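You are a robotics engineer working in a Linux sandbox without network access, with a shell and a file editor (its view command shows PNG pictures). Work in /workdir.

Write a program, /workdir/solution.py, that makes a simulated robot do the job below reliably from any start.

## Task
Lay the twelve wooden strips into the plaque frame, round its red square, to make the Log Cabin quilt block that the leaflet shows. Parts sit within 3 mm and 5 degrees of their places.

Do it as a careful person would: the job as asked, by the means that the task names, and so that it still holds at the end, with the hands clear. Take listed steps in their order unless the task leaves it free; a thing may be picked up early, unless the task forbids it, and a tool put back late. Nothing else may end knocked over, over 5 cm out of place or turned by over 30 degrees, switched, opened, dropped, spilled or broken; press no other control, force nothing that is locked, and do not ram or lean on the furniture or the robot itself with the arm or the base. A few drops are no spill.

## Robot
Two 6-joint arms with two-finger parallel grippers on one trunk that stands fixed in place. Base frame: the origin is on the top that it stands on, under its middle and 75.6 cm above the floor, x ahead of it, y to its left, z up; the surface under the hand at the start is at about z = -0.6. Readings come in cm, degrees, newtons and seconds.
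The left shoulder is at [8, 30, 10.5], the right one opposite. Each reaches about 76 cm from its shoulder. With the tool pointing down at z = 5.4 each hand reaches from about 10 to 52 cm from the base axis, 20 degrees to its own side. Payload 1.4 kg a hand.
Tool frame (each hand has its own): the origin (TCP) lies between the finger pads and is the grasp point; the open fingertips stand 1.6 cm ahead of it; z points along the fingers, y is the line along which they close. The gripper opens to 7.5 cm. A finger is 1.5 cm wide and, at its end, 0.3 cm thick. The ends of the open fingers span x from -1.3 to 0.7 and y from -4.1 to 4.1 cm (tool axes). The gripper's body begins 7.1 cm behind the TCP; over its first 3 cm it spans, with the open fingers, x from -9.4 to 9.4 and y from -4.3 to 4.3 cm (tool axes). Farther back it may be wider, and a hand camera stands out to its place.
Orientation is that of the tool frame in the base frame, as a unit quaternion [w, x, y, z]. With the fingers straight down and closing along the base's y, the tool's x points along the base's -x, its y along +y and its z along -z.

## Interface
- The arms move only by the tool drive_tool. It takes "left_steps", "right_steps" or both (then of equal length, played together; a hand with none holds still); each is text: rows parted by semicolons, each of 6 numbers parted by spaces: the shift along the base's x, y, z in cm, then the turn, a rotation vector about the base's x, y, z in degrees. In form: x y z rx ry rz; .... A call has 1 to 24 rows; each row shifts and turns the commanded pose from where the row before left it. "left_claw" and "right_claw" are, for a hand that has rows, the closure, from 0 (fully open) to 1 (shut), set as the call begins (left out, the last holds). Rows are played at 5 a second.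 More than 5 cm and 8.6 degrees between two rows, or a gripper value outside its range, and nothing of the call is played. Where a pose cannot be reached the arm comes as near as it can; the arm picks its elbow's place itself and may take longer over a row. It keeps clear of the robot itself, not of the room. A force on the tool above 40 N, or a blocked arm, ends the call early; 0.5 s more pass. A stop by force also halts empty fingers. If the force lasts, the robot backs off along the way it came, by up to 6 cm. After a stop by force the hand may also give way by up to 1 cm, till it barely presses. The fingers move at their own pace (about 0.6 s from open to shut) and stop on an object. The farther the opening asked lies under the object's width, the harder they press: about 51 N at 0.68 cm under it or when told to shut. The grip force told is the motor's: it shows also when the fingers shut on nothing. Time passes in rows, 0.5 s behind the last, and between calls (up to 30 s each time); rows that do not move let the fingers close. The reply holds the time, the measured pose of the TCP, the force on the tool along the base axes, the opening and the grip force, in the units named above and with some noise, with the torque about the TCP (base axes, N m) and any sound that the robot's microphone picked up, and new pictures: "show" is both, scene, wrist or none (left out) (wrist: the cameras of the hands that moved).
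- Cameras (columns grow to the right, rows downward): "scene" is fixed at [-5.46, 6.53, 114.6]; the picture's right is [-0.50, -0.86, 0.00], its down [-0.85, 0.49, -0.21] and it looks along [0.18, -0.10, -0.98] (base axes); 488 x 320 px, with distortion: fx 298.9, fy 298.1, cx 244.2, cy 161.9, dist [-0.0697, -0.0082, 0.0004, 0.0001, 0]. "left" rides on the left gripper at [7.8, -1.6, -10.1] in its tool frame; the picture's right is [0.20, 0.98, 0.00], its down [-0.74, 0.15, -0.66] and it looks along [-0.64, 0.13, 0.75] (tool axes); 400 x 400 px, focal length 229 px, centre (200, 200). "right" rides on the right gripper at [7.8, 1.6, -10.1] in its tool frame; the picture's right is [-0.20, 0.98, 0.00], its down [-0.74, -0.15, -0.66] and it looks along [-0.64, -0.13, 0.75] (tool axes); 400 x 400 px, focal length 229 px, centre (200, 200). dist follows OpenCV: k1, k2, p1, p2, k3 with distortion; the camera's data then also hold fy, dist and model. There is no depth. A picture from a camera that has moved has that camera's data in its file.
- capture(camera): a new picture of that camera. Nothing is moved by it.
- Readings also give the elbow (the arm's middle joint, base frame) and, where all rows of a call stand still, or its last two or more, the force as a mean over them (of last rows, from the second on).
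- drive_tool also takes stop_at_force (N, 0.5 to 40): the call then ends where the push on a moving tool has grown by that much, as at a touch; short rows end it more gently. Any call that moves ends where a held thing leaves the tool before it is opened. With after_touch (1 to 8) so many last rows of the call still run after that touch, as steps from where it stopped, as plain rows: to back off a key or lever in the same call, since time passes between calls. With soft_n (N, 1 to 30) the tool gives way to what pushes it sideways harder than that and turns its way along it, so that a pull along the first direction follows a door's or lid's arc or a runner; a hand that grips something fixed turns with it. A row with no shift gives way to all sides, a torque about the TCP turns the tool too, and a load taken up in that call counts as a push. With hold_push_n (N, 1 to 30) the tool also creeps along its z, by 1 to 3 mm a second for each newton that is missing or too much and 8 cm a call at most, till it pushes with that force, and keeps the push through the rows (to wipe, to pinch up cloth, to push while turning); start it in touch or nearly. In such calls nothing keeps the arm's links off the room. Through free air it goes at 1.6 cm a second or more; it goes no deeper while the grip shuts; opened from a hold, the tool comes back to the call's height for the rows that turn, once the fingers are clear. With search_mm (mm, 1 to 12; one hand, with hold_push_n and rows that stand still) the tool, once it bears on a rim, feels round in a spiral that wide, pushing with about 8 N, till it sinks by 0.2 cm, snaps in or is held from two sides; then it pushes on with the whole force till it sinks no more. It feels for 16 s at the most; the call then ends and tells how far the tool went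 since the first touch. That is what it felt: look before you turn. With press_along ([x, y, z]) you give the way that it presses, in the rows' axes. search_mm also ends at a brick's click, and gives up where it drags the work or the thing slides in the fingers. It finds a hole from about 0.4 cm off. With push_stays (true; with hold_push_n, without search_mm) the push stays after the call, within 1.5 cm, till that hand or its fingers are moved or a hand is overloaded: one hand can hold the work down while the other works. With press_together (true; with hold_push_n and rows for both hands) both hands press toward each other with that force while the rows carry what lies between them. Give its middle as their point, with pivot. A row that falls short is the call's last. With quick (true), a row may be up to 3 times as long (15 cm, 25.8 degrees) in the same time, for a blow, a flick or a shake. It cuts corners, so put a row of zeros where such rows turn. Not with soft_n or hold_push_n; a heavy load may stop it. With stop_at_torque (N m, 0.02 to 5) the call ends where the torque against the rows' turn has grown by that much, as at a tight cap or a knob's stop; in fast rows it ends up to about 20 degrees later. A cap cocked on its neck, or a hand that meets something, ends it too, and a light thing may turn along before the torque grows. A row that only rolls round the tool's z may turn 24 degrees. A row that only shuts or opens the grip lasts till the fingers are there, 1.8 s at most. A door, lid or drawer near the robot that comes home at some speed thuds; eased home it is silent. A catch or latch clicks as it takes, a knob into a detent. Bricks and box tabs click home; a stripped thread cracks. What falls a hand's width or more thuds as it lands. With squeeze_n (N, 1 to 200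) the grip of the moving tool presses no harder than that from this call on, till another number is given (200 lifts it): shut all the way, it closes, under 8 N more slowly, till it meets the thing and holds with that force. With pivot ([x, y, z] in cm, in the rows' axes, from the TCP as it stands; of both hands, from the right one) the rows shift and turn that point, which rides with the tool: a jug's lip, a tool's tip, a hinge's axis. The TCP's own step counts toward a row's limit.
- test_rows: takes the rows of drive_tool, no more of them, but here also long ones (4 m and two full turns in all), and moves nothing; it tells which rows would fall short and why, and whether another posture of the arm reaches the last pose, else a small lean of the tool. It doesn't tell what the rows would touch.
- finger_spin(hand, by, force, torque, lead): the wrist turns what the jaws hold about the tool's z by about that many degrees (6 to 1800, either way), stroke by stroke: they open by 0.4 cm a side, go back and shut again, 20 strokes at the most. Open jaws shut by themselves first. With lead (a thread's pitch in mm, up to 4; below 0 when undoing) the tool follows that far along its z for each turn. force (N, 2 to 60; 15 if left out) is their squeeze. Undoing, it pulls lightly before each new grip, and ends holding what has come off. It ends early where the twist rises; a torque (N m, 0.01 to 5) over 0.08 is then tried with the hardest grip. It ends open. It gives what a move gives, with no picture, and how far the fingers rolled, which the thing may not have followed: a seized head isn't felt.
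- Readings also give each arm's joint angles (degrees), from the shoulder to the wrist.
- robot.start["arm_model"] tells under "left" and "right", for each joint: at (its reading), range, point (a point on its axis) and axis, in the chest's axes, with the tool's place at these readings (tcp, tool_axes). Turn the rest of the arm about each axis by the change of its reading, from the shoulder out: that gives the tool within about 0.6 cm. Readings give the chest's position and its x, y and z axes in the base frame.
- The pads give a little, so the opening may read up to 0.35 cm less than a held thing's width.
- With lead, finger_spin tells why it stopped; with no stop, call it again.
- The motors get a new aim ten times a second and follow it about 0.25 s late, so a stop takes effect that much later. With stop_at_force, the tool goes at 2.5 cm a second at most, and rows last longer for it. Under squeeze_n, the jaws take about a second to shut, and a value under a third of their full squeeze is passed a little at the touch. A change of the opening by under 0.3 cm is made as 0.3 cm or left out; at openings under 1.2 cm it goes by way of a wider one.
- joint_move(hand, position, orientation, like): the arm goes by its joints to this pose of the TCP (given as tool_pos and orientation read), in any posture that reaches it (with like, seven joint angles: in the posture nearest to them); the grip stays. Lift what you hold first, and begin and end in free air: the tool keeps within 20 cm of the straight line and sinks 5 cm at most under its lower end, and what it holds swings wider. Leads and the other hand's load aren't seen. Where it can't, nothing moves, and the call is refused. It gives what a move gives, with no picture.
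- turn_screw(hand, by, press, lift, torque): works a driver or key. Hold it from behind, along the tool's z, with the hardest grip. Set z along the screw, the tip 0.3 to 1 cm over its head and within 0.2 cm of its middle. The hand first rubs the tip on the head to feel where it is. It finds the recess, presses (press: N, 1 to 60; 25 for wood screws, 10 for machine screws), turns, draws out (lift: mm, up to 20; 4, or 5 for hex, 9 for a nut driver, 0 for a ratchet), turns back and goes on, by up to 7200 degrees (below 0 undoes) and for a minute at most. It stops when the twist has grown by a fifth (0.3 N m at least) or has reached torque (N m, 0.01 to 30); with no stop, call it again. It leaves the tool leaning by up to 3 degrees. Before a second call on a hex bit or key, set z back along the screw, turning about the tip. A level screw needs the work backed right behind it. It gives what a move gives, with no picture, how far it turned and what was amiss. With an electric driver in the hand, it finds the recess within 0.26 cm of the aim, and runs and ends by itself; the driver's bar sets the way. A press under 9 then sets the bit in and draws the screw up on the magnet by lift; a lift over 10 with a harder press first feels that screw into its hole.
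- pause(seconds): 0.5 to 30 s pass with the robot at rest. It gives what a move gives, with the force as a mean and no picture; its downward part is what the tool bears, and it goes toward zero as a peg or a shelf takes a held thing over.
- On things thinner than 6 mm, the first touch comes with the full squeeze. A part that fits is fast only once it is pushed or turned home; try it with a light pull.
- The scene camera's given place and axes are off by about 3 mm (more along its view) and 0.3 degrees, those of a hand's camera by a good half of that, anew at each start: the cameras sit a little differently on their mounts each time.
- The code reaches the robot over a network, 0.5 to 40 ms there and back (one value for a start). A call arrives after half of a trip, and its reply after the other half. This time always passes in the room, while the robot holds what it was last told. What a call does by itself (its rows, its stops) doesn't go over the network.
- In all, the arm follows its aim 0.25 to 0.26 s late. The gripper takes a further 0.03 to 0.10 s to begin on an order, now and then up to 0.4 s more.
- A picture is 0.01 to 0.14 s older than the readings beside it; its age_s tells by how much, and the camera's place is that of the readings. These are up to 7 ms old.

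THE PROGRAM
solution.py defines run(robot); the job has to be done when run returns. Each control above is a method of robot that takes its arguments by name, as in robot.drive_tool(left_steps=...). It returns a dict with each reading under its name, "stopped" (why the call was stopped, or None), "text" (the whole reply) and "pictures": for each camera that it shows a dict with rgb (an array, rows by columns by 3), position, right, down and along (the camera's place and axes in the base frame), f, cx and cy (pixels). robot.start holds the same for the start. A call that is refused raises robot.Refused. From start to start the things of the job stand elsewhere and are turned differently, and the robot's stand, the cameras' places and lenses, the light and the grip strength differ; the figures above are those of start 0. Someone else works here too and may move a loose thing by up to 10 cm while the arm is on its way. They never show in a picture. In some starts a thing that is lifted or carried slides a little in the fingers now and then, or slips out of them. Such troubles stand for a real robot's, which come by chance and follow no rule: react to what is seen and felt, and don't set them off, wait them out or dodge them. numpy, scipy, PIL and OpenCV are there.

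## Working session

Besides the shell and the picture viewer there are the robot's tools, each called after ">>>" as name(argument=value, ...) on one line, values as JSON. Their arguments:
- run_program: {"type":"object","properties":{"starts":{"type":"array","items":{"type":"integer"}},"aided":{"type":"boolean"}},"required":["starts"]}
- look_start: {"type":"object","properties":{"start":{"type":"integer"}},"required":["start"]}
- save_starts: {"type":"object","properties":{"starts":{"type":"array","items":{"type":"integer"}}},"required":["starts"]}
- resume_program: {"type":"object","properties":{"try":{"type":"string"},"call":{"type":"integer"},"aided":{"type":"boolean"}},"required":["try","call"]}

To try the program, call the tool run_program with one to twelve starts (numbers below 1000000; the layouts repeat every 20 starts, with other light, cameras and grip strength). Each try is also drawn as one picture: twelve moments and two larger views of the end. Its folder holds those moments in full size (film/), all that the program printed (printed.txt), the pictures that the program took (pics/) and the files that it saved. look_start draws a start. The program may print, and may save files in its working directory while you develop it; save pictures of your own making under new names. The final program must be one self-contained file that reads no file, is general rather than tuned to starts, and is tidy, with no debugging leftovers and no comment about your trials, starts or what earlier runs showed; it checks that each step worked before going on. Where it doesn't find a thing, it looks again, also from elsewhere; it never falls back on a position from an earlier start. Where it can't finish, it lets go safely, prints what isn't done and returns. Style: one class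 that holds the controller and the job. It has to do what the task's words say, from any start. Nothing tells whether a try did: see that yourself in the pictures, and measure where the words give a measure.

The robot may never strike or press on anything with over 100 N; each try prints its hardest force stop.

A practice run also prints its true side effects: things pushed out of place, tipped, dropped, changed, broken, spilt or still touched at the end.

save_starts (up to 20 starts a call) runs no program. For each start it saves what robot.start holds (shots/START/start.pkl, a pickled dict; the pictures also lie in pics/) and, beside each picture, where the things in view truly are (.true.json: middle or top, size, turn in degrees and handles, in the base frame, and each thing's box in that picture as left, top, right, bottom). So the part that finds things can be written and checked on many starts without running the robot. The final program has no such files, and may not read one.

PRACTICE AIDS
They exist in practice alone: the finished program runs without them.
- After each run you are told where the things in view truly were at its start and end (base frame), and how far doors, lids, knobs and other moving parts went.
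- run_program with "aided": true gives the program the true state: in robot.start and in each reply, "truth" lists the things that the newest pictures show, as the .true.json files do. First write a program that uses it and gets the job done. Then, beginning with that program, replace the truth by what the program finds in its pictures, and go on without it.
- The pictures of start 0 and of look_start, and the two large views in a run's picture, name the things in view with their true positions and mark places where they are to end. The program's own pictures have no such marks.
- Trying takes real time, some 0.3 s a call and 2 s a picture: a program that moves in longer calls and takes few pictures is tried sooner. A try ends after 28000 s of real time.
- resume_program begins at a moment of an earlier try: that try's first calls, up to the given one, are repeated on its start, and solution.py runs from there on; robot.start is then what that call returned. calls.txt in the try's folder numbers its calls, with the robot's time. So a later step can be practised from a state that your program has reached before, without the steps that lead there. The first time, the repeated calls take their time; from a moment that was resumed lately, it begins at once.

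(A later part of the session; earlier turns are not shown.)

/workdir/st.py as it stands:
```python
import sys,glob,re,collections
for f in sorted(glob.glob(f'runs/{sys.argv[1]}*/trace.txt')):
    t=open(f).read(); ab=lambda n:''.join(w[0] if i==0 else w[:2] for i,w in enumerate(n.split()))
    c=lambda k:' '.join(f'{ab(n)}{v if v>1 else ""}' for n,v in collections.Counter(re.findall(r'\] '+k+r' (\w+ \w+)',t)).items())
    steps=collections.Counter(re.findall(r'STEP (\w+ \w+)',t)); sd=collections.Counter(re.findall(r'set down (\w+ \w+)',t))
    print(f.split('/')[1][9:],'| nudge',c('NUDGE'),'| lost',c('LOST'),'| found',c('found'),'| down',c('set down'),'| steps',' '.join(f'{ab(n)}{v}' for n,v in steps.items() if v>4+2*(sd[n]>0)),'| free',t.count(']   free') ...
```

View /tmp/m.png

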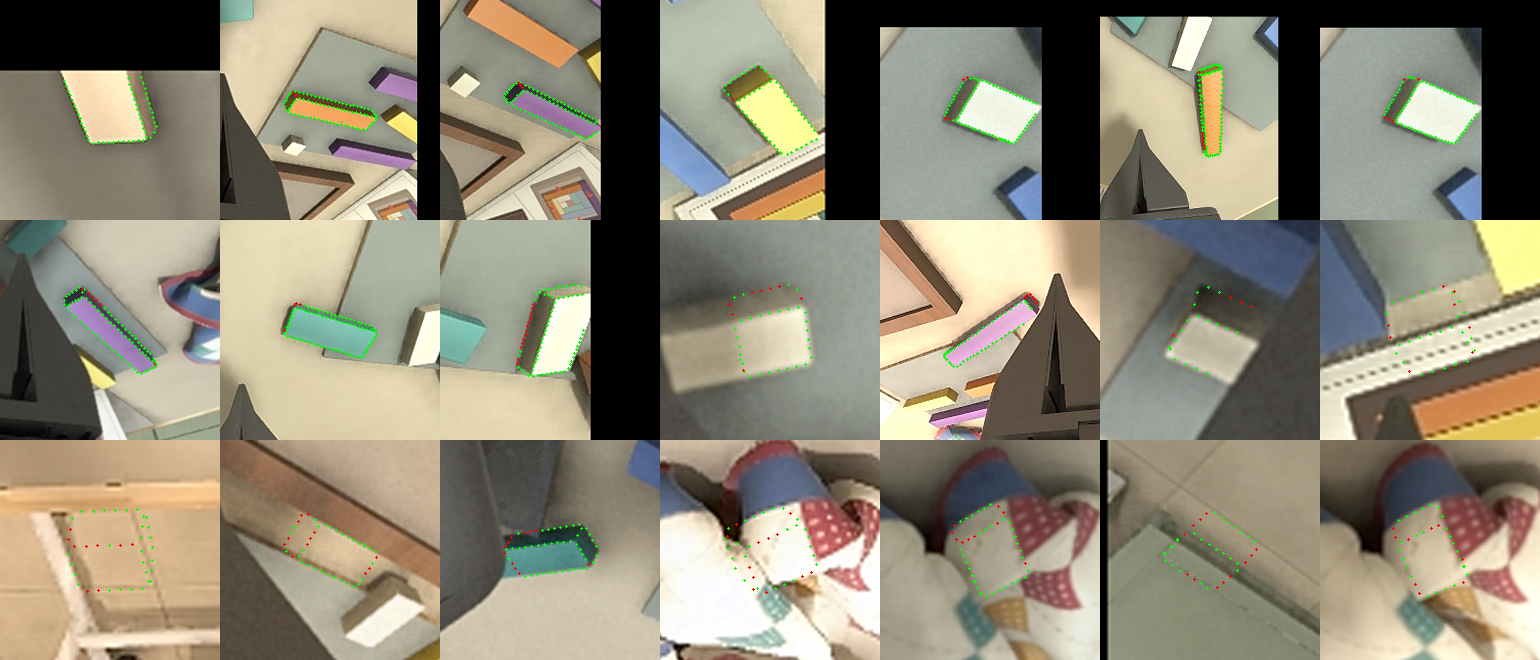

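>>> run_program(starts=[40,42,43,45,47,48,49,50,54,55,56,58], aided=true)

```text
start 40: the program ran to its end; ended at 978 s after 731 calls; force stops 0; side effects: none; picture: runs/012_start40/film.png
truly, at the start (base frame, cm): plaque frame middle [23.7, -18.2, 1.6], turned -94.0 degrees; short cream strip middle [21.9, 9.0, 1.6], turned -21.0 degrees; long cream strip middle [17.4, -43.2, 1.6], turned -126.0 degrees; short teal strip middle [2.5, 9.8, 0.8], turned 32.0 degrees; long teal strip middle [-2.3, -49.2, 0.8], turned 83.0 degrees; short yellow strip middle [34.8, -33.9, 1.3], turned -171.0 degrees; long yellow strip middle [36.7, 2.7, 1.6], turned -6.0 degrees; short blue strip middle [16.9, -36.5, 1.6], turned -6.0 degrees; long blue strip middle [30.8, -43.9, 1.6], turned -6.0 degrees; short orange strip middle [22.2, 4.2, 1.6], turned -6.0 degrees; long orange strip middle [30.2, -51.7, 1.6], turned 0.0 degrees; short purple strip middle [33.7, -3.0, 1.6], turned -6.0 degrees; long purple strip middle [33.7, 9.1, 1.6], turned -6.0 degrees; doll quilt middle [40.9, 25.3, 2.1], its own corners [[38.6, 29.2, 0.1], [30.9, 16.7, 1.3], [46.0, 15.9, 0.1], [43.3, 34.0, 0.5]], 28% lying open; second strip board middle [24.2, -43.3, 0.4], turned -96.0 degrees; first strip board middle [28.8, 3.5, 0.4], turned -96.0 degrees
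truly, at the end (base frame, cm): plaque frame middle [23.7, -18.2, 1.6], turned -94.0 degrees; short cream strip middle [23.5, -20.6, 2.4], turned 176.0 degrees; long cream strip middle [21.2, -19.2, 2.4], turned -94.0 degrees; short teal strip middle [22.7, -15.6, 2.4], turned -5.0 degrees; long teal strip middle [26.1, -18.4, 2.4], turned -95.0 degrees; short yellow strip middle [23.2, -23.0, 2.4], turned 175.0 degrees; long yellow strip middle [18.7, -19.0, 2.4], turned 85.0 degrees; short blue strip middle [22.8, -13.2, 2.4], turned -5.0 degrees; long blue strip middle [28.5, -18.6, 2.4], turned 85.0 degrees; short orange strip middle [23.0, -25.5, 2.4], turned 175.0 degrees; long orange strip middle [16.2, -18.9, 2.4], turned 85.0 degrees; short purple strip middle [23.0, -10.8, 2.4], turned -5.0 degrees; long purple strip middle [30.9, -18.7, 2.4], turned 85.0 degrees; second strip board middle [24.2, -43.3, 0.4], turned -96.0 degrees; doll quilt middle [40.9, 25.3, 2.1], its own corners [[38.6, 29.2, 0.1], [30.9, 16.7, 1.3], [46.0, 15.9, 0.1], [43.3, 34.0, 0.5]], 28% lying open; log cabin leaflet middle [52.2, -20.8, 13.3], turned -94.0 degrees
All twelve strips are in their places.

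start 42: the program ran to its end; ended at 667 s after 509 calls; force stops 0; side effects: none; picture: runs/012_start42/film.png
truly, at the start (base frame, cm): plaque frame middle [34.0, -15.3, 0.8], turned -84.0 degrees; short cream strip middle [29.5, 2.3, 0.8], turned -135.0 degrees; long cream strip middle [27.8, -41.8, 0.8], turned 119.0 degrees; short teal strip middle [14.1, 18.9, 0.0], turned 104.0 degrees; short yellow strip middle [47.3, -32.5, 0.8], turned 13.0 degrees; long yellow strip middle [41.9, 8.1, 0.8], turned 7.0 degrees; short blue strip middle [35.4, -30.4, 0.3], turned -163.0 degrees; long blue strip middle [46.2, -38.9, 0.8], turned 13.0 degrees; short orange strip middle [27.4, 6.3, 0.8], turned 7.0 degrees; long orange strip middle [43.7, -50.5, 0.6], turned 46.0 degrees; short purple strip middle [40.2, 1.8, 0.8], turned 7.0 degrees; long purple strip middle [40.7, 12.9, 0.8], turned -180.0 degrees; doll quilt middle [41.0, 31.1, 1.2], its own corners [[37.9, 34.3, -0.8], [33.2, 20.4, 0.4], [48.1, 23.0, -0.8], [41.4, 40.1, -0.4]], 28% lying open; second strip board middle [39.6, -40.3, -0.5], turned -77.0 degrees; first strip board middle [34.0, 7.1, -0.5], turned -83.0 degrees; log cabin leaflet middle [62.2, -13.1, 12.4], turned -83.0 degrees
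truly, at the end (base frame, cm): plaque frame middle [34.0, -15.3, 0.8], turned -84.0 degrees; short cream strip middle [34.2, -17.7, 1.6], turned 96.0 degrees; long cream strip middle [31.7, -16.7, 1.6], turned -84.0 degrees; short teal strip middle [32.5, -13.0, 1.6], turned 6.0 degrees; long teal strip middle [36.4, -15.1, 1.6], turned -84.0 degrees; short yellow strip middle [34.4, -20.1, 1.6], turned 6.0 degrees; long yellow strip middle [29.2, -17.0, 1.6], turned 95.0 degrees; short blue strip middle [32.2, -10.6, 1.6], turned -174.0 degrees; long blue strip middle [38.8, -14.9, 1.6], turned 96.0 degrees; short orange strip middle [34.6, -22.6, 1.6], turned 6.0 degrees; long orange strip middle [26.8, -17.3, 1.6], turned 96.0 degrees; short purple strip middle [31.9, -8.2, 1.6], turned 6.0 degrees; long purple strip middle [41.2, -14.6, 1.6], turned 96.0 degrees; second strip board middle [39.6, -40.3, -0.5], turned -77.0 degrees; doll quilt middle [41.0, 31.1, 1.2], its own corners [[37.9, 34.3, -0.8], [33.2, 20.4, 0.4], [48.1, 23.0, -0.8], [41.4, 40.1, -0.4]], 28% lying open; first strip board middle [34.0, 7.1, -0.5], turned -83.0 degrees
All twelve strips are in their places.

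start 43: the program ran to its end; ended at 701 s after 554 calls; force stops 0; side effects: none; picture: runs/012_start43/film.png
truly, at the start (base frame, cm): plaque frame middle [27.0, -16.0, 0.9], turned 179.0 degrees; short cream strip middle [22.6, -0.8, 0.9], turned -102.0 degrees; short teal strip middle [20.3, 17.7, 0.4], turned 168.0 degrees; long teal strip middle [17.8, -47.4, 0.9], turned 11.0 degrees; short yellow strip middle [38.7, -36.4, 0.9], turned -6.0 degrees; long yellow strip middle [40.7, 5.2, 0.9], turned -5.0 degrees; short blue strip middle [27.6, -34.0, 0.9], turned 133.0 degrees; long blue strip middle [35.6, -42.1, 0.9], turned -6.0 degrees; short orange strip middle [20.7, 7.1, 0.9], turned 169.0 degrees; long orange strip middle [33.8, -47.9, 0.9], turned -6.0 degrees; short purple strip middle [37.7, -0.5, 0.9], turned -5.0 degrees; long purple strip middle [37.6, 11.5, 0.9], turned -5.0 degrees; doll quilt middle [44.8, 27.9, 1.3], its own corners [[42.4, 31.7, -0.7], [34.8, 19.1, 0.5], [49.9, 18.5, -0.7], [47.0, 36.6, -0.2]], 28% lying open; log cabin leaflet middle [56.0, -19.8, 12.5], turned -95.0 degrees; second strip board middle [29.0, -41.3, -0.4], turned -96.0 degrees; first strip board middle [32.8, 6.0, -0.4], turned -95.0 degrees
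truly, at the end (base frame, cm): plaque frame middle [27.0, -16.0, 0.9], turned 179.0 degrees; short cream strip middle [27.0, -18.4, 1.7], turned 89.0 degrees; long cream strip middle [24.6, -17.2, 1.7], turned 89.0 degrees; short teal strip middle [25.9, -13.6, 1.7], turned -1.0 degrees; long teal strip middle [29.4, -16.1, 1.7], turned 89.0 degrees; short yellow strip middle [26.9, -20.9, 1.7], turned -1.0 degrees; long yellow strip middle [22.1, -17.2, 1.7], turned 89.0 degrees; short blue strip middle [25.9, -11.2, 1.7], turned 179.0 degrees; long blue strip middle [31.8, -16.2, 1.7], turned 89.0 degrees; short orange strip middle [26.8, -23.4, 1.7], turned -1.0 degrees; long orange strip middle [19.6, -17.2, 1.7], turned 89.0 degrees; short purple strip middle [25.9, -8.8, 1.7], turned -1.0 degrees; long purple strip middle [34.3, -16.1, 1.7], turned 89.0 degrees; second strip board middle [29.0, -41.3, -0.4], turned -96.0 degrees; doll quilt middle [44.8, 27.9, 1.3], its own corners [[42.4, 31.7, -0.7], [34.8, 19.1, 0.5], [49.9, 18.5, -0.7], [47.0, 36.6, -0.2]], 28% lying open; log cabin leaflet middle [56.0, -19.8, 12.5], turned -95.0 degrees
All twelve strips are in their places.

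start 45: the program ran to its end; ended at 671 s after 523 calls; force stops 0; side effects: none; picture: runs/012_start45/film.png
truly, at the start (base frame, cm): plaque frame middle [37.6, -12.2, 0.9], turned -87.0 degrees; short cream strip middle [24.6, 3.1, 0.9], turned 7.0 degrees; long cream strip middle [30.6, -37.5, 0.9], turned 7.0 degrees; short teal strip middle [15.5, 10.7, 0.1], turned 13.0 degrees; long teal strip middle [19.6, -42.9, 0.1], turned 179.0 degrees; short yellow strip middle [49.3, -29.2, 0.9], turned 7.0 degrees; long yellow strip middle [43.2, 11.3, 0.9], turned 7.0 degrees; short blue strip middle [37.6, -32.3, 0.9], turned 101.0 degrees; long blue strip middle [41.8, -45.4, 0.9], turned 98.0 degrees; short orange strip middle [28.7, 9.6, 0.9], turned 7.0 degrees; long orange strip middle [49.9, -45.0, 0.8], turned -49.0 degrees; short purple strip middle [41.5, 5.1, 0.9], turned 7.0 degrees; long purple strip middle [38.9, 16.9, 0.9], turned 7.0 degrees; doll quilt middle [42.5, 34.3, 1.3], its own corners [[39.4, 37.6, -0.7], [34.6, 23.7, 0.6], [49.5, 26.2, -0.6], [42.9, 43.3, -0.2]], 28% lying open; second strip board middle [40.9, -36.3, -0.3], turned -83.0 degrees; first strip board middle [35.4, 10.4, -0.3], turned -83.0 degrees
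truly, at the end (base frame, cm): plaque frame middle [37.6, -12.2, 0.9], turned -87.0 degrees; short cream strip middle [37.8, -14.6, 1.7], turned 3.0 degrees; long cream strip middle [35.3, -13.6, 1.7], turned 93.0 degrees; short teal strip middle [36.3, -9.9, 1.7], turned 3.0 degrees; long teal strip middle [40.1, -12.1, 1.7], turned -87.0 degrees; short yellow strip middle [37.9, -17.1, 1.7], turned 3.0 degrees; long yellow strip middle [32.9, -13.7, 1.7], turned -87.0 degrees; short blue strip middle [36.1, -7.5, 1.7], turned 3.0 degrees; long blue strip middle [42.5, -12.1, 1.7], turned -87.0 degrees; short orange strip middle [38.0, -19.6, 1.7], turned 3.0 degrees; long orange strip middle [30.4, -13.9, 1.7], turned 93.0 degrees; short purple strip middle [36.0, -5.0, 1.7], turned 2.0 degrees; long purple strip middle [44.9, -11.9, 1.7], turned -87.0 degrees; second strip board middle [40.9, -36.3, -0.3], turned -83.0 degrees; doll quilt middle [42.5, 34.3, 1.3], its own corners [[39.4, 37.6, -0.7], [34.6, 23.7, 0.6], [49.5, 26.2, -0.6], [42.9, 43.3, -0.2]], 28% lying open; first strip board middle [35.4, 10.4, -0.3], turned -83.0 degrees
All twelve strips are in their places.

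start 47: the program ran to its end; ended at 709 s after 561 calls; force stops 0; side effects: none; picture: runs/012_start47/film.png
truly, at the start (base frame, cm): plaque frame middle [29.7, -22.0, 1.5], turned -91.0 degrees; short cream strip middle [24.8, -2.8, 1.5], turned 64.0 degrees; long cream strip middle [26.5, -53.6, 1.5], turned -121.0 degrees; short teal strip middle [18.7, 18.0, 0.7], turned 72.0 degrees; long teal strip middle [20.4, -54.9, 1.4], turned -109.0 degrees; short yellow strip middle [45.3, -36.9, 1.5], turned -96.0 degrees; long yellow strip middle [41.2, 1.3, 1.5], turned -1.0 degrees; short blue strip middle [26.3, -37.9, 1.5], turned 146.0 degrees; long blue strip middle [39.0, -45.7, 1.5], turned -1.0 degrees; short orange strip middle [26.5, 1.6, 1.5], turned -1.0 degrees; long orange strip middle [36.3, -56.5, 1.4], turned 117.0 degrees; short purple strip middle [38.6, -4.7, 1.5], turned -1.0 degrees; long purple strip middle [37.6, 7.3, 1.5], turned -1.0 degrees; doll quilt middle [43.6, 24.1, 2.0], its own corners [[41.0, 27.8, 0.0], [34.3, 14.7, 1.2], [49.4, 15.2, 0.0], [45.2, 33.0, 0.4]], 28% lying open; log cabin leaflet middle [58.5, -21.8, 13.1], turned -91.0 degrees; second strip board middle [32.3, -45.6, 0.3], turned -91.0 degrees
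truly, at the end (base frame, cm): plaque frame middle [29.7, -22.0, 1.5], turned -91.0 degrees; short cream strip middle [29.7, -24.4, 2.3], turned -91.0 degrees; long cream strip middle [27.3, -23.1, 2.3], turned -91.0 degrees; short teal strip middle [28.6, -19.5, 2.3], turned -1.0 degrees; long teal strip middle [32.2, -22.1, 2.3], turned 89.0 degrees; short yellow strip middle [29.7, -26.9, 2.3], turned 179.0 degrees; long yellow strip middle [24.9, -23.1, 2.3], turned 89.0 degrees; short blue strip middle [28.6, -17.1, 2.3], turned 179.0 degrees; long blue strip middle [34.6, -22.2, 2.3], turned 89.0 degrees; short orange strip middle [29.6, -29.4, 2.3], turned -1.0 degrees; long orange strip middle [22.4, -23.1, 2.3], turned -91.0 degrees; short purple strip middle [28.6, -14.7, 2.3], turned -1.0 degrees; long purple strip middle [37.1, -22.2, 2.3], turned 89.0 degrees; second strip board middle [32.3, -45.6, 0.3], turned -91.0 degrees; doll quilt middle [43.6, 24.1, 2.0], its own corners [[41.0, 27.8, 0.0], [34.3, 14.7, 1.2], [49.4, 15.2, 0.0], [45.2, 33.0, 0.4]], 28% lying open; log cabin leaflet middle [58.5, -21.8, 13.1], turned -91.0 degrees
All twelve strips are in their places.

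start 48: the program ran to its end; ended at 749 s after 575 calls; force stops 0; side effects: none; picture: runs/012_start48/film.png
truly, at the start (base frame, cm): plaque frame middle [31.3, -15.5, 1.6], turned -88.0 degrees; short cream strip middle [25.5, 0.4, 1.6], turned 175.0 degrees; long cream strip middle [30.1, -44.7, 1.6], turned 108.0 degrees; short teal strip middle [9.4, 15.2, 0.8], turned 26.0 degrees; long teal strip middle [21.3, -45.6, 1.5], turned -5.0 degrees; short yellow strip middle [44.2, -32.6, 1.6], turned 2.0 degrees; long yellow strip middle [39.6, 8.9, 1.6], turned -14.0 degrees; short blue strip middle [27.3, -30.5, 1.6], turned -21.0 degrees; long blue strip middle [42.0, -38.6, 1.6], turned 2.0 degrees; short orange strip middle [26.7, 7.8, 1.6], turned 2.0 degrees; long orange strip middle [39.7, -49.9, 1.4], turned 141.0 degrees; short purple strip middle [39.1, 2.3, 1.6], turned 2.0 degrees; long purple strip middle [37.4, 14.2, 1.6], turned 2.0 degrees; doll quilt middle [42.4, 31.3, 2.1], its own corners [[39.6, 34.9, 0.1], [33.6, 21.4, 1.3], [48.7, 22.7, 0.1], [43.5, 40.3, 0.5]], 28% lying open; second strip board middle [35.3, -38.9, 0.4], turned -88.0 degrees; log cabin leaflet middle [59.9, -21.2, 13.2], turned -88.0 degrees
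truly, at the end (base frame, cm): plaque frame middle [31.3, -15.5, 1.6], turned -88.0 degrees; short cream strip middle [31.4, -18.0, 2.4], turned -178.0 degrees; long cream strip middle [29.0, -16.8, 2.4], turned -88.0 degrees; short teal strip middle [30.0, -13.2, 2.4], turned 2.0 degrees; long teal strip middle [33.8, -15.5, 2.4], turned 92.0 degrees; short yellow strip middle [31.5, -20.4, 2.4], turned 2.0 degrees; long yellow strip middle [26.5, -17.0, 2.4], turned -88.0 degrees; short blue strip middle [29.9, -10.8, 2.4], turned 2.0 degrees; long blue strip middle [36.2, -15.5, 2.4], turned 92.0 degrees; short orange strip middle [31.5, -22.9, 2.4], turned 2.0 degrees; long orange strip middle [24.0, -17.1, 2.4], turned -88.0 degrees; short purple strip middle [29.8, -8.4, 2.4], turned 2.0 degrees; long purple strip middle [38.6, -15.3, 2.4], turned -88.0 degrees; second strip board middle [35.3, -38.9, 0.4], turned -88.0 degrees; doll quilt middle [42.4, 31.3, 2.1], its own corners [[39.6, 34.9, 0.1], [33.6, 21.4, 1.3], [48.7, 22.7, 0.1], [43.5, 40.3, 0.5]], 28% lying open; first strip board middle [33.4, 8.1, 0.4], turned -88.0 degrees
All twelve strips are in their places.

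start 49: the program ran to its end; ended at 697 s after 521 calls; force stops 0; side effects: none; picture: runs/012_start49/film.png
truly, at the start (base frame, cm): plaque frame middle [36.1, -21.8, 1.0], turned -86.0 degrees; short cream strip middle [26.2, -5.0, 1.0], turned 4.0 degrees; long cream strip middle [30.5, -45.8, 1.0], turned 4.0 degrees; short teal strip middle [21.7, 17.1, 0.2], turned 3.0 degrees; long teal strip middle [33.7, -56.4, 0.6], turned 29.0 degrees; short yellow strip middle [50.5, -37.6, 1.0], turned 147.0 degrees; long yellow strip middle [45.2, 2.4, 1.0], turned 4.0 degrees; short blue strip middle [37.3, -37.8, 1.0], turned -36.0 degrees; long blue strip middle [47.5, -44.5, 1.0], turned 4.0 degrees; short orange strip middle [30.6, 1.3, 1.0], turned 4.0 degrees; long orange strip middle [47.1, -54.0, 0.9], turned -158.0 degrees; short purple strip middle [38.0, -6.2, 1.0], turned -156.0 degrees; long purple strip middle [41.1, 8.1, 1.0], turned 4.0 degrees; doll quilt middle [45.4, 25.4, 1.4], its own corners [[42.5, 28.8, -0.6], [37.1, 15.1, 0.6], [52.1, 17.0, -0.6], [46.2, 34.4, -0.2]], 28% lying open; second strip board middle [40.9, -45.0, -0.3], turned -86.0 degrees; log cabin leaflet middle [65.1, -19.8, 12.6], turned -85.0 degrees
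truly, at the end (base frame, cm): plaque frame middle [36.1, -21.8, 1.0], turned -86.0 degrees; short cream strip middle [36.3, -24.2, 1.8], turned -85.0 degrees; long cream strip middle [33.8, -23.2, 1.8], turned 94.0 degrees; short teal strip middle [34.7, -19.5, 1.8], turned -176.0 degrees; long teal strip middle [38.5, -21.7, 1.8], turned 94.0 degrees; short yellow strip middle [36.4, -26.7, 1.8], turned -176.0 degrees; long yellow strip middle [31.3, -23.5, 1.8], turned 94.0 degrees; short blue strip middle [34.5, -17.1, 1.8], turned 4.0 degrees; long blue strip middle [40.9, -21.6, 1.8], turned 94.0 degrees; short orange strip middle [36.6, -29.2, 1.8], turned 4.0 degrees; long orange strip middle [28.9, -23.7, 1.8], turned -86.0 degrees; short purple strip middle [34.3, -14.7, 1.8], turned -176.0 degrees; long purple strip middle [43.4, -21.3, 1.8], turned -86.0 degrees; second strip board middle [40.9, -45.0, -0.3], turned -86.0 degrees; doll quilt middle [45.4, 25.4, 1.4], its own corners [[42.5, 28.8, -0.6], [37.1, 15.1, 0.6], [52.1, 17.0, -0.6], [46.2, 34.4, -0.2]], 28% lying open; first strip board middle [37.3, 1.8, -0.3], turned -86.0 degrees
All twelve strips are in their places.

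start 50: the program ran to its end; ended at 918 s after 691 calls; force stops 0; side effects: cabin strip12 is still touched; picture: runs/012_start50/film.png
truly, at the start (base frame, cm): plaque frame middle [36.4, -16.5, 1.0], turned -88.0 degrees; short cream strip middle [31.9, 0.2, 1.0], turned 21.0 degrees; long cream strip middle [35.0, -52.6, 0.2], turned -31.0 degrees; short teal strip middle [14.7, 16.7, 0.2], turned -88.0 degrees; long teal strip middle [13.4, -44.1, 0.2], turned 167.0 degrees; short yellow strip middle [45.2, -35.4, 1.0], turned -1.0 degrees; long yellow strip middle [44.7, 5.6, 1.0], turned -1.0 degrees; short blue strip middle [28.2, -35.1, 1.0], turned -1.0 degrees; long blue strip middle [37.8, -40.2, 1.0], turned -9.0 degrees; short orange strip middle [27.5, 13.1, 1.0], turned 111.0 degrees; long orange strip middle [41.3, -47.4, 1.0], turned -1.0 degrees; short purple strip middle [42.2, -0.4, 1.0], turned -1.0 degrees; long purple strip middle [41.1, 11.6, 1.0], turned -1.0 degrees; doll quilt middle [47.1, 28.5, 1.4], its own corners [[44.5, 32.1, -0.6], [37.8, 19.0, 0.6], [52.9, 19.5, -0.6], [48.7, 37.3, -0.1]], 28% lying open; second strip board middle [36.0, -41.3, -0.2], turned -91.0 degrees; log cabin leaflet middle [61.8, -18.2, 12.6], turned -91.0 degrees
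truly, at the end (base frame, cm): plaque frame middle [36.3, -16.5, 1.0], turned -88.0 degrees; short cream strip middle [36.4, -18.9, 1.8], turned 2.0 degrees; long cream strip middle [34.0, -17.7, 1.8], turned 92.0 degrees; short teal strip middle [35.0, -14.1, 1.8], turned -178.0 degrees; long teal strip middle [38.7, -16.4, 1.8], turned -88.0 degrees; short yellow strip middle [36.4, -21.3, 1.8], turned 2.0 degrees; long yellow strip middle [31.4, -17.9, 1.8], turned -88.0 degrees; short blue strip middle [34.9, -11.7, 1.8], turned 2.0 degrees; long blue strip middle [41.1, -16.4, 1.8], turned 92.0 degrees; short orange strip middle [36.5, -23.8, 1.8], turned 2.0 degrees; long orange strip middle [29.0, -18.0, 1.8], turned 92.0 degrees; long purple strip middle [26.1, -42.4, 10.4], turned 148.0 degrees; second strip board middle [36.0, -41.3, -0.2], turned -91.0 degrees; doll quilt middle [47.1, 28.5, 1.4], its own corners [[44.5, 32.1, -0.6], [37.8, 19.0, 0.6], [52.9, 19.5, -0.6], [48.7, 37.3, -0.1]], 28% lying open; first strip board middle [36.8, 5.7, -0.2], turned -91.0 degrees; log cabin leaflet middle [61.8, -18.2, 12.6], turned -91.0 degrees
Not done: long purple

start 54: the program ran to its end; ended at 627 s after 502 calls; force stops 0; side effects: none; picture: runs/012_start54/film.png
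truly, at the start (base frame, cm): plaque frame middle [31.9, -18.2, 0.8], turned -85.0 degrees; short cream strip middle [21.1, -4.0, 0.5], turned -146.0 degrees; long cream strip middle [40.0, -51.8, 0.3], turned 172.0 degrees; short teal strip middle [11.3, 12.5, 0.0], turned -147.0 degrees; long teal strip middle [23.0, -51.1, 0.6], turned 46.0 degrees; short yellow strip middle [43.5, -35.3, 0.8], turned 0.0 degrees; long yellow strip middle [42.1, 5.7, 0.8], turned 0.0 degrees; short blue strip middle [26.4, -35.4, 0.8], turned 0.0 degrees; long blue strip middle [41.0, -41.3, 0.8], turned 0.0 degrees; short orange strip middle [27.5, 5.7, 0.8], turned 0.0 degrees; long orange strip middle [39.8, -47.3, 0.8], turned 0.0 degrees; short purple strip middle [40.1, -2.6, 0.8], turned -1.0 degrees; long purple strip middle [37.9, 13.3, 0.8], turned -6.0 degrees; doll quilt middle [43.9, 28.6, 1.2], its own corners [[41.3, 32.2, -0.8], [34.9, 19.0, 0.4], [50.0, 19.8, -0.8], [45.4, 37.5, -0.4]], 28% lying open; second strip board middle [34.3, -41.3, -0.5], turned -90.0 degrees; log cabin leaflet middle [59.5, -20.3, 12.4], turned -91.0 degrees
truly, at the end (base frame, cm): plaque frame middle [31.9, -18.2, 0.8], turned -85.0 degrees; short cream strip middle [32.1, -20.6, 1.6], turned -175.0 degrees; long cream strip middle [29.6, -19.6, 1.6], turned -85.0 degrees; short teal strip middle [30.5, -15.9, 1.6], turned -175.0 degrees; long teal strip middle [34.3, -18.0, 1.6], turned 95.0 degrees; short yellow strip middle [32.2, -23.0, 1.6], turned 4.0 degrees; long yellow strip middle [27.1, -19.8, 1.6], turned 94.0 degrees; short blue strip middle [30.2, -13.5, 1.6], turned 5.0 degrees; long blue strip middle [36.7, -17.9, 1.6], turned 95.0 degrees; short orange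 strip middle [32.4, -25.5, 1.6], turned 5.0 degrees; long orange strip middle [24.6, -20.0, 1.6], turned 95.0 degrees; short purple strip middle [30.1, -11.1, 1.6], turned 4.0 degrees; long purple strip middle [39.3, -17.6, 1.6], turned -85.0 degrees; second strip board middle [34.3, -41.3, -0.5], turned -90.0 degrees; doll quilt middle [43.9, 28.6, 1.2], its own corners [[41.3, 32.2, -0.8], [34.9, 19.0, 0.4], [50.0, 19.8, -0.8], [45.4, 37.5, -0.4]], 28% lying open; first strip board middle [34.2, 5.7, -0.5], turned -90.0 degrees
All twelve strips are in their places.

start 55: the program ran to its end; ended at 685 s after 543 calls; force stops 0; side effects: none; picture: runs/012_start55/film.png
truly, at the start (base frame, cm): plaque frame middle [26.6, -21.2, 0.7], turned -91.0 degrees; short cream strip middle [15.0, -4.7, 0.3], turned 2.0 degrees; long cream strip middle [22.4, -46.1, 0.7], turned 137.0 degrees; short teal strip middle [8.9, 2.9, -0.1], turned 44.0 degrees; long teal strip middle [0.6, -48.2, -0.1], turned -3.0 degrees; short yellow strip middle [34.4, -36.5, 0.4], turned -173.0 degrees; long yellow strip middle [38.6, -0.1, 0.7], turned -3.0 degrees; short blue strip middle [20.8, -40.3, 0.7], turned -3.0 degrees; long blue strip middle [35.1, -47.0, 0.7], turned -3.0 degrees; short orange strip middle [23.9, 0.6, 0.7], turned -3.0 degrees; long orange strip middle [34.2, -58.2, 0.5], turned 128.0 degrees; short purple strip middle [33.1, -5.5, 0.7], turned 164.0 degrees; long purple strip middle [35.2, 6.0, 0.7], turned -3.0 degrees; doll quilt middle [41.6, 22.7, 1.1], its own corners [[39.1, 26.4, -0.9], [32.0, 13.5, 0.3], [47.2, 13.5, -0.9], [43.5, 31.5, -0.4]], 28% lying open; second strip board middle [28.4, -46.7, -0.5], turned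 -93.0 degrees; first strip board middle [30.6, 0.2, -0.5], turned -93.0 degrees
truly, at the end (base frame, cm): plaque frame middle [26.6, -21.2, 0.7], turned -91.0 degrees; short cream strip middle [26.6, -23.6, 1.5], turned -91.0 degrees; long cream strip middle [24.2, -22.3, 1.5], turned -91.0 degrees; short teal strip middle [25.5, -18.7, 1.5], turned -1.0 degrees; long teal strip middle [29.1, -21.2, 1.5], turned -91.0 degrees; short yellow strip middle [26.6, -26.0, 1.5], turned 179.0 degrees; long yellow strip middle [21.8, -22.3, 1.5], turned 89.0 degrees; short blue strip middle [25.5, -16.3, 1.5], turned -1.0 degrees; long blue strip middle [31.5, -21.3, 1.5], turned 89.0 degrees; short orange strip middle [26.5, -28.5, 1.5], turned 179.0 degrees; long orange strip middle [19.3, -22.3, 1.5], turned -91.0 degrees; short purple strip middle [25.5, -13.9, 1.5], turned 179.0 degrees; long purple strip middle [33.9, -21.3, 1.5], turned 89.0 degrees; second strip board middle [28.4, -46.7, -0.5], turned -93.0 degrees; doll quilt middle [41.6, 22.7, 1.1], its own corners [[39.1, 26.4, -0.9], [32.0, 13.5, 0.3], [47.2, 13.5, -0.9], [43.5, 31.5, -0.4]], 28% lying open; log cabin leaflet middle [55.0, -24.4, 12.3], turned -93.0 degrees
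All twelve strips are in their places.

start 56: the program ran to its end; ended at 793 s after 611 calls; force stops 0; side effects: none; picture: runs/012_start56/film.png
truly, at the start (base frame, cm): plaque frame middle [34.0, -11.0, 1.5], turned 19.0 degrees; short cream strip middle [26.2, 5.2, 1.5], turned 170.0 degrees; long cream strip middle [32.2, -37.5, 1.5], turned -44.0 degrees; short teal strip middle [22.8, 20.7, 1.5], turned -10.0 degrees; short yellow strip middle [46.5, -26.9, 1.5], turned 5.0 degrees; long yellow strip middle [41.6, 13.9, 1.5], turned 5.0 degrees; short blue strip middle [29.5, -28.4, 1.5], turned 5.0 degrees; long blue strip middle [42.2, -32.9, 1.5], turned 169.0 degrees; short orange strip middle [27.0, 12.5, 1.5], turned 5.0 degrees; long orange strip middle [43.9, -39.1, 1.5], turned 5.0 degrees; short purple strip middle [39.7, 7.7, 1.5], turned 5.0 degrees; long purple strip middle [37.4, 19.5, 1.5], turned 5.0 degrees; doll quilt middle [41.5, 36.9, 1.9], its own corners [[38.5, 40.2, -0.1], [33.2, 26.5, 1.1], [48.2, 28.6, -0.1], [42.1, 45.8, 0.3]], 28% lying open; second strip board middle [37.9, -33.7, 0.2], turned -85.0 degrees; first strip board middle [33.7, 13.1, 0.2], turned -85.0 degrees; log cabin leaflet middle [60.8, -1.2, 13.1], turned -84.0 degrees
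truly, at the end (base frame, cm): plaque frame middle [34.0, -11.0, 1.5], turned 19.0 degrees; short cream strip middle [34.8, -13.3, 2.3], turned 109.0 degrees; long cream strip middle [32.1, -13.0, 2.3], turned 109.0 degrees; short teal strip middle [32.1, -9.2, 2.3], turned -161.0 degrees; long teal strip middle [36.3, -10.3, 2.3], turned 109.0 degrees; short yellow strip middle [35.6, -15.7, 2.3], turned 19.0 degrees; long yellow strip middle [29.8, -13.9, 2.3], turned -71.0 degrees; short blue strip middle [31.2, -6.9, 2.3], turned 19.0 degrees; long blue strip middle [38.6, -9.5, 2.3], turned -71.0 degrees; short orange strip middle [36.3, -18.1, 2.3], turned 19.0 degrees; long orange strip middle [27.5, -14.6, 2.3], turned 109.0 degrees; short purple strip middle [30.4, -4.6, 2.3], turned 19.0 degrees; long purple strip middle [40.9, -8.7, 2.3], turned -71.0 degrees; second strip board middle [37.9, -33.7, 0.2], turned -85.0 degrees; doll quilt middle [41.5, 36.9, 1.9], its own corners [[38.5, 40.2, -0.1], [33.2, 26.5, 1.1], [48.2, 28.6, -0.1], [42.1, 45.8, 0.3]], 28% lying open; first strip board middle [33.7, 13.1, 0.2], turned -85.0 degrees
All twelve strips are in their places.

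start 58: the program ran to its end; ended at 798 s after 606 calls; force stops 0; side effects: none; picture: runs/012_start58/film.png
truly, at the start (base frame, cm): plaque frame middle [31.5, -15.4, 1.4], turned -84.0 degrees; short cream strip middle [26.3, 2.9, 1.4], turned 98.0 degrees; long cream strip middle [24.3, -37.8, 1.4], turned -3.0 degrees; short teal strip middle [14.2, 20.7, 0.6], turned -127.0 degrees; short yellow strip middle [44.1, -32.7, 1.4], turned -3.0 degrees; long yellow strip middle [44.8, 8.3, 1.4], turned -3.0 degrees; short blue strip middle [27.1, -32.0, 1.4], turned -3.0 degrees; long blue strip middle [37.9, -39.7, 1.4], turned -177.0 degrees; short orange strip middle [31.3, 4.8, 1.4], turned 77.0 degrees; long orange strip middle [39.9, -44.6, 1.4], turned -3.0 degrees; short purple strip middle [42.1, 2.4, 1.4], turned -3.0 degrees; long purple strip middle [41.4, 14.4, 1.4], turned -3.0 degrees; doll quilt middle [47.8, 31.1, 1.9], its own corners [[45.3, 34.8, -0.1], [38.2, 21.9, 1.1], [53.4, 21.9, -0.1], [49.6, 39.9, 0.3]], 28% lying open; second strip board middle [34.7, -38.3, 0.2], turned -93.0 degrees; first strip board middle [36.9, 8.6, 0.2], turned -93.0 degrees; log cabin leaflet middle [61.2, -16.0, 13.1], turned -93.0 degrees
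truly, at the end (base frame, cm): plaque frame middle [31.5, -15.4, 1.4], turned -84.0 degrees; short cream strip middle [31.7, -17.8, 2.2], turned 5.0 degrees; long cream strip middle [29.2, -16.9, 2.2], turned 95.0 degrees; short teal strip middle [30.0, -13.1, 2.2], turned -175.0 degrees; long teal strip middle [33.9, -15.2, 2.2], turned 95.0 degrees; short yellow strip middle [31.8, -20.3, 2.2], turned 6.0 degrees; long yellow strip middle [26.7, -17.2, 2.2], turned -84.0 degrees; short blue strip middle [29.8, -10.7, 2.2], turned 6.0 degrees; long blue strip middle [36.3, -15.0, 2.2], turned -85.0 degrees; short orange strip middle [32.2, -22.8, 2.2], turned 6.0 degrees; long orange strip middle [24.3, -17.4, 2.2], turned 96.0 degrees; short purple strip middle [29.5, -8.3, 2.2], turned 6.0 degrees; long purple strip middle [38.8, -14.7, 2.2], turned -84.0 degrees; second strip board middle [34.7, -38.3, 0.2], turned -93.0 degrees; doll quilt middle [47.8, 31.1, 1.9], its own corners [[45.3, 34.8, -0.1], [38.2, 21.9, 1.1], [53.4, 21.9, -0.1], [49.6, 39.9, 0.3]], 28% lying open; first strip board middle [36.9, 8.6, 0.2], turned -93.0 degrees
All twelve strips are in their places.
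```

```bash
cd /workdir; python3 st.py 012; ./T 012_start50 "long purple" 1 70 170
```

```text
40 | nudge lcr lye lbl lor spu | lost lor | found lor2 | down lor2 | steps lor10 | free 6 !! 0 ref 0
42 | nudge scr spu lpu | lost  | found  | down lpu | steps  | free 1 !! 0 ref 2
43 | nudge ste lte sbl | lost  | found  | down ste | steps  | free 0 !! 0 ref 0
45 | nudge spu | lost  | found  | down lye lpu | steps  | free 0 !! 0 ref 0
47 | nudge lte | lost  | found  | down lte lbl lpu | steps  | free 0 !! 0 ref 0
48 | nudge scr2 lcr lye spu lpu | lost ste | found ste | down ste lpu | steps  | free 1 !! 1 ref 3
49 | nudge ste sye | lost  | found  | down lpu | steps  | free 0 !! 0 ref 0
50 | nudge sbl spu | lost lpu | found  | down lye lpu | steps  | free 3 !! 0 ref 0
54 | nudge spu lpu | lost  | found  | down  | steps  | free 1 !! 0 ref 0
55 | nudge sye lye spu | lost  | found  | down scr | steps  | free 0 !! 0 ref 0
56 | nudge scr lcr ste spu | lost  | found  | down ste lte lye lpu2 | steps lpu7 | free 0 !! 0 ref 0
58 | nudge spu lpu | lost lpu | found lpu | down ste lye lbl lpu | steps lpu7 | free 1 !! 0 ref 1
[c449 p123] STEP long purple loose
[c451 p123] grip long purple left [3.5 4.4 7.5] [28. 27.19 91.38 53.64 95.35 26.83]
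[c453 p124] track long purple 0.89 0.89 98 2 [-0.3 0.09 -0.39 -1.17 -0.62 -0.46] [41.03 11.97 0.8 ] 0.06 <[41.1, 11.6, 1.0] y-1.0 t0>
[c454 p124] grip long purple left [4.68 4.4 7.5 ] [27.72 25.69 94.59 50.79 94.51 26.19]
[c456 p125] track long purple 0.80 0.80 90 2 [-0.01 0.15 -0.04 0.07 0.32 0.35] [41.01 12.12 0.76] 0.34 <[41.1, 11.6, 1.0] y-1.0 t0>
[c457 p125] grip long purple left [3.81 4.4 7.5 ] [27.49 25.85 94.41 51.13 94.44 26.33]
[c464 p125] closed long purple 2.30 [-0.08 0.03 -0.03 -0.04 -0.03 -0. ] [-0.4, 0.4, 0.4]
[c466 p126] held long purple 1 0.69 0.70 74 [ 0.17 -0.01 -0.12 -0.98 0.37 0.4 ] [-1.69 -0.01 2.09] 2.30
[c466 p126] held long purple 4 0.72 0.72 74 [ 0.17 -0.01 -0.15 -2.43 0.48 0.64] [-1.68 -0.01 2.06] 2.30
[c466 p126] STEP long purple left
[c467 p126] set down long purple [19.51 -7.02 1.81] [69.69 30.07 90.07 49.59 88.07 -4.82]
[c469 p127] held long purple 0.15 0.77 0.77 74 [-0.01 0. -0.01 0.05 0.01 0.01] [-1.7 -0.01 2.08] 2.30
[c470 p127] let go [ 0.05 -0.08 0.38 -0.18 -0.02 0.17] [0.3, -0.2, 3.0]
[c473 p127] STEP long purple loose
[c476 p127] grip long purple right [0. 4.4 7.5] [ 60.32 4.52 123.88 51.75 90.1 -44.85]
[c479 p128] track long purple 0.75 0.75 92 2 [ 0.16 0.35 -0.21 0.2 0.32 0.01] [20.21 -8.73 0.23] 0.30 <[20.1, -8.9, 0.2] y-75.0 t0>
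[c480 p128] grip long purple right [0.9 4.4 7.5] [ 60.14 5.5 123.29 51.34 89.73 -45.04]
[c482 p129] track long purple 0.81 0.81 68 2 [ 0.06 0.05 -0.3 1.19 2.35 -0.22] [20.26 -8.68 -0.06] 2.91 <[20.1, -8.9, 0.2] y-75.0 t0>
[c483 p129] grip long purple right [1.16 4.4 7.5 ] [ 58.31 6.08 123.25 51.02 87.11 -46.66]
[c487 p129] closed long purple 2.32 [ 0.03 -0. -0.22 -0.05 0.48 0.2 ] [1.0, 0.8, 0.3]
[c489 p130] held long purple 1 0.80 0.80 53 [-0.19 -0. -0.15 1.71 -3.46 -0.45] [-2.06 -0. 1.49] 2.32
[c489 p130] STEP long purple right
[c491 p131] held long purple 0.15 0.59 0.65 55 [-0. -0.01 -0. 0.03 -0.07 -0.01] [-2.06 -0.01 1.48] 2.32
[c491 p131] held long purple 1 0.71 0.71 57 [ 0.05 0.01 -0.09 0.34 1.26 0.13] [-2.01 0. 1.39] 2.32
[c491 p131] held long purple 4 0.73 0.73 57 [ 0.07 0.01 -0.26 3.44 1.13 0.24] [-1.99 0.01 1.23] 2.32
[c491 p131] hover long purple bite 0.90 [-0.64 0.81 3.47 0.57 0.96 -0.45]
[c495 p132] held long purple 0.15 0.61 0.73 56 [ 0.01 -0.01 -0. 0.01 -0.1 -0.01] [-2.05 -0.02 1.48] 2.32
[c495 p132] held long purple 1 0.68 0.76 57 [ 0.01 0.01 -0.12 0.31 -0.43 -0.04] [-2.05 -0. 1.36] 2.32
[c495 p132] held long purple 4 0.78 0.78 57 [ 0.03 0.01 -0.36 3.23 -0.67 0.14] [-2.03 0. 1.13] 2.32
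[c495 p132] slid long purple [-0.4 0.66 1.54 4.64 1.17 -0.45] [1.4, 0.3, 0.0]
[c497 p133] held long purple 0.15 0.75 0.75 39 [ 0.07 0. 0. 0.01 -0.07 0. ] [-1.95 0. 1.13] 2.32
[c497 p133] slid long purple [-0.43 0.13 1.66 1.43 0.28 -0.38] [4.0, 2.0, 2.2]
[c499 p134] held long purple 0.15 0.74 0.74 39 [ 0.02 0.01 0. 0. -0.06 0. ] [-1.93 0.01 1.13] 2.32
[c499 p134] slid long purple [-0.42 0.1 1.56 0.92 0.21 -0.13] [0.2, -0.3, 1.4]
[c501 p135] held long purple 0.15 0.77 0.77 39 [ 0.02 -0. -0. -0.03 -0.06 0.01] [-1.91 0.01 1.13] 2.32
[c501 p135] slid long purple [-0.41 0.01 1.36 0.78 0.03 -0.15] [0.1, -1.8, 3.6]
[c508 p135] release long purple 1 1 2.32 [-0.22 0.03 1.34 -5. 1.91 -0.29] [-0.2, -1.5, 5.5] 1.36
[c511 p135] STEP long purple laid
[c514 p136] laid long purple 0.00 0.21 59 2 [ 0.22 -0.27 -0.01 -0.02 -0.01 0.81] free [] <[45.0, -15.8, 6.9] y-177.0 t88>
[c514 p136] free 0.00 [ -0.61 1.06 0.4 -10.3 0.04 -0. ]
[c517 p137] laid long purple 0.00 0.18 59 2 [-0.22 -0.25 -0.01 -0.01 -0. 0.83] free [] <[45.2, -16.0, 6.3] y-154.0 t88>
[c517 p137] free 0.00 [-0.22 -0.32 -0.07 -6.17 -0.61 -0.32]
[c520 p138] laid long purple 0.00 0.27 58 2 [ 0.06 -0.25 -0. -0.03 -0. 0.58] free [] <[44.8, -16.6, 5.9] y158.0 t88>
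[c520 p138] free 0.00 [-0.01 -0.1 -0.44 -1.92 2.01 1.09]
[c520 p138] LOST long purple [ 43.8 -16.27 1.72] <[44.8, -16.6, 5.9] y158.0 t88>
[c520 p138] STEP long purple lost
[c691 p219] real 946.28 cpu 34.73
```

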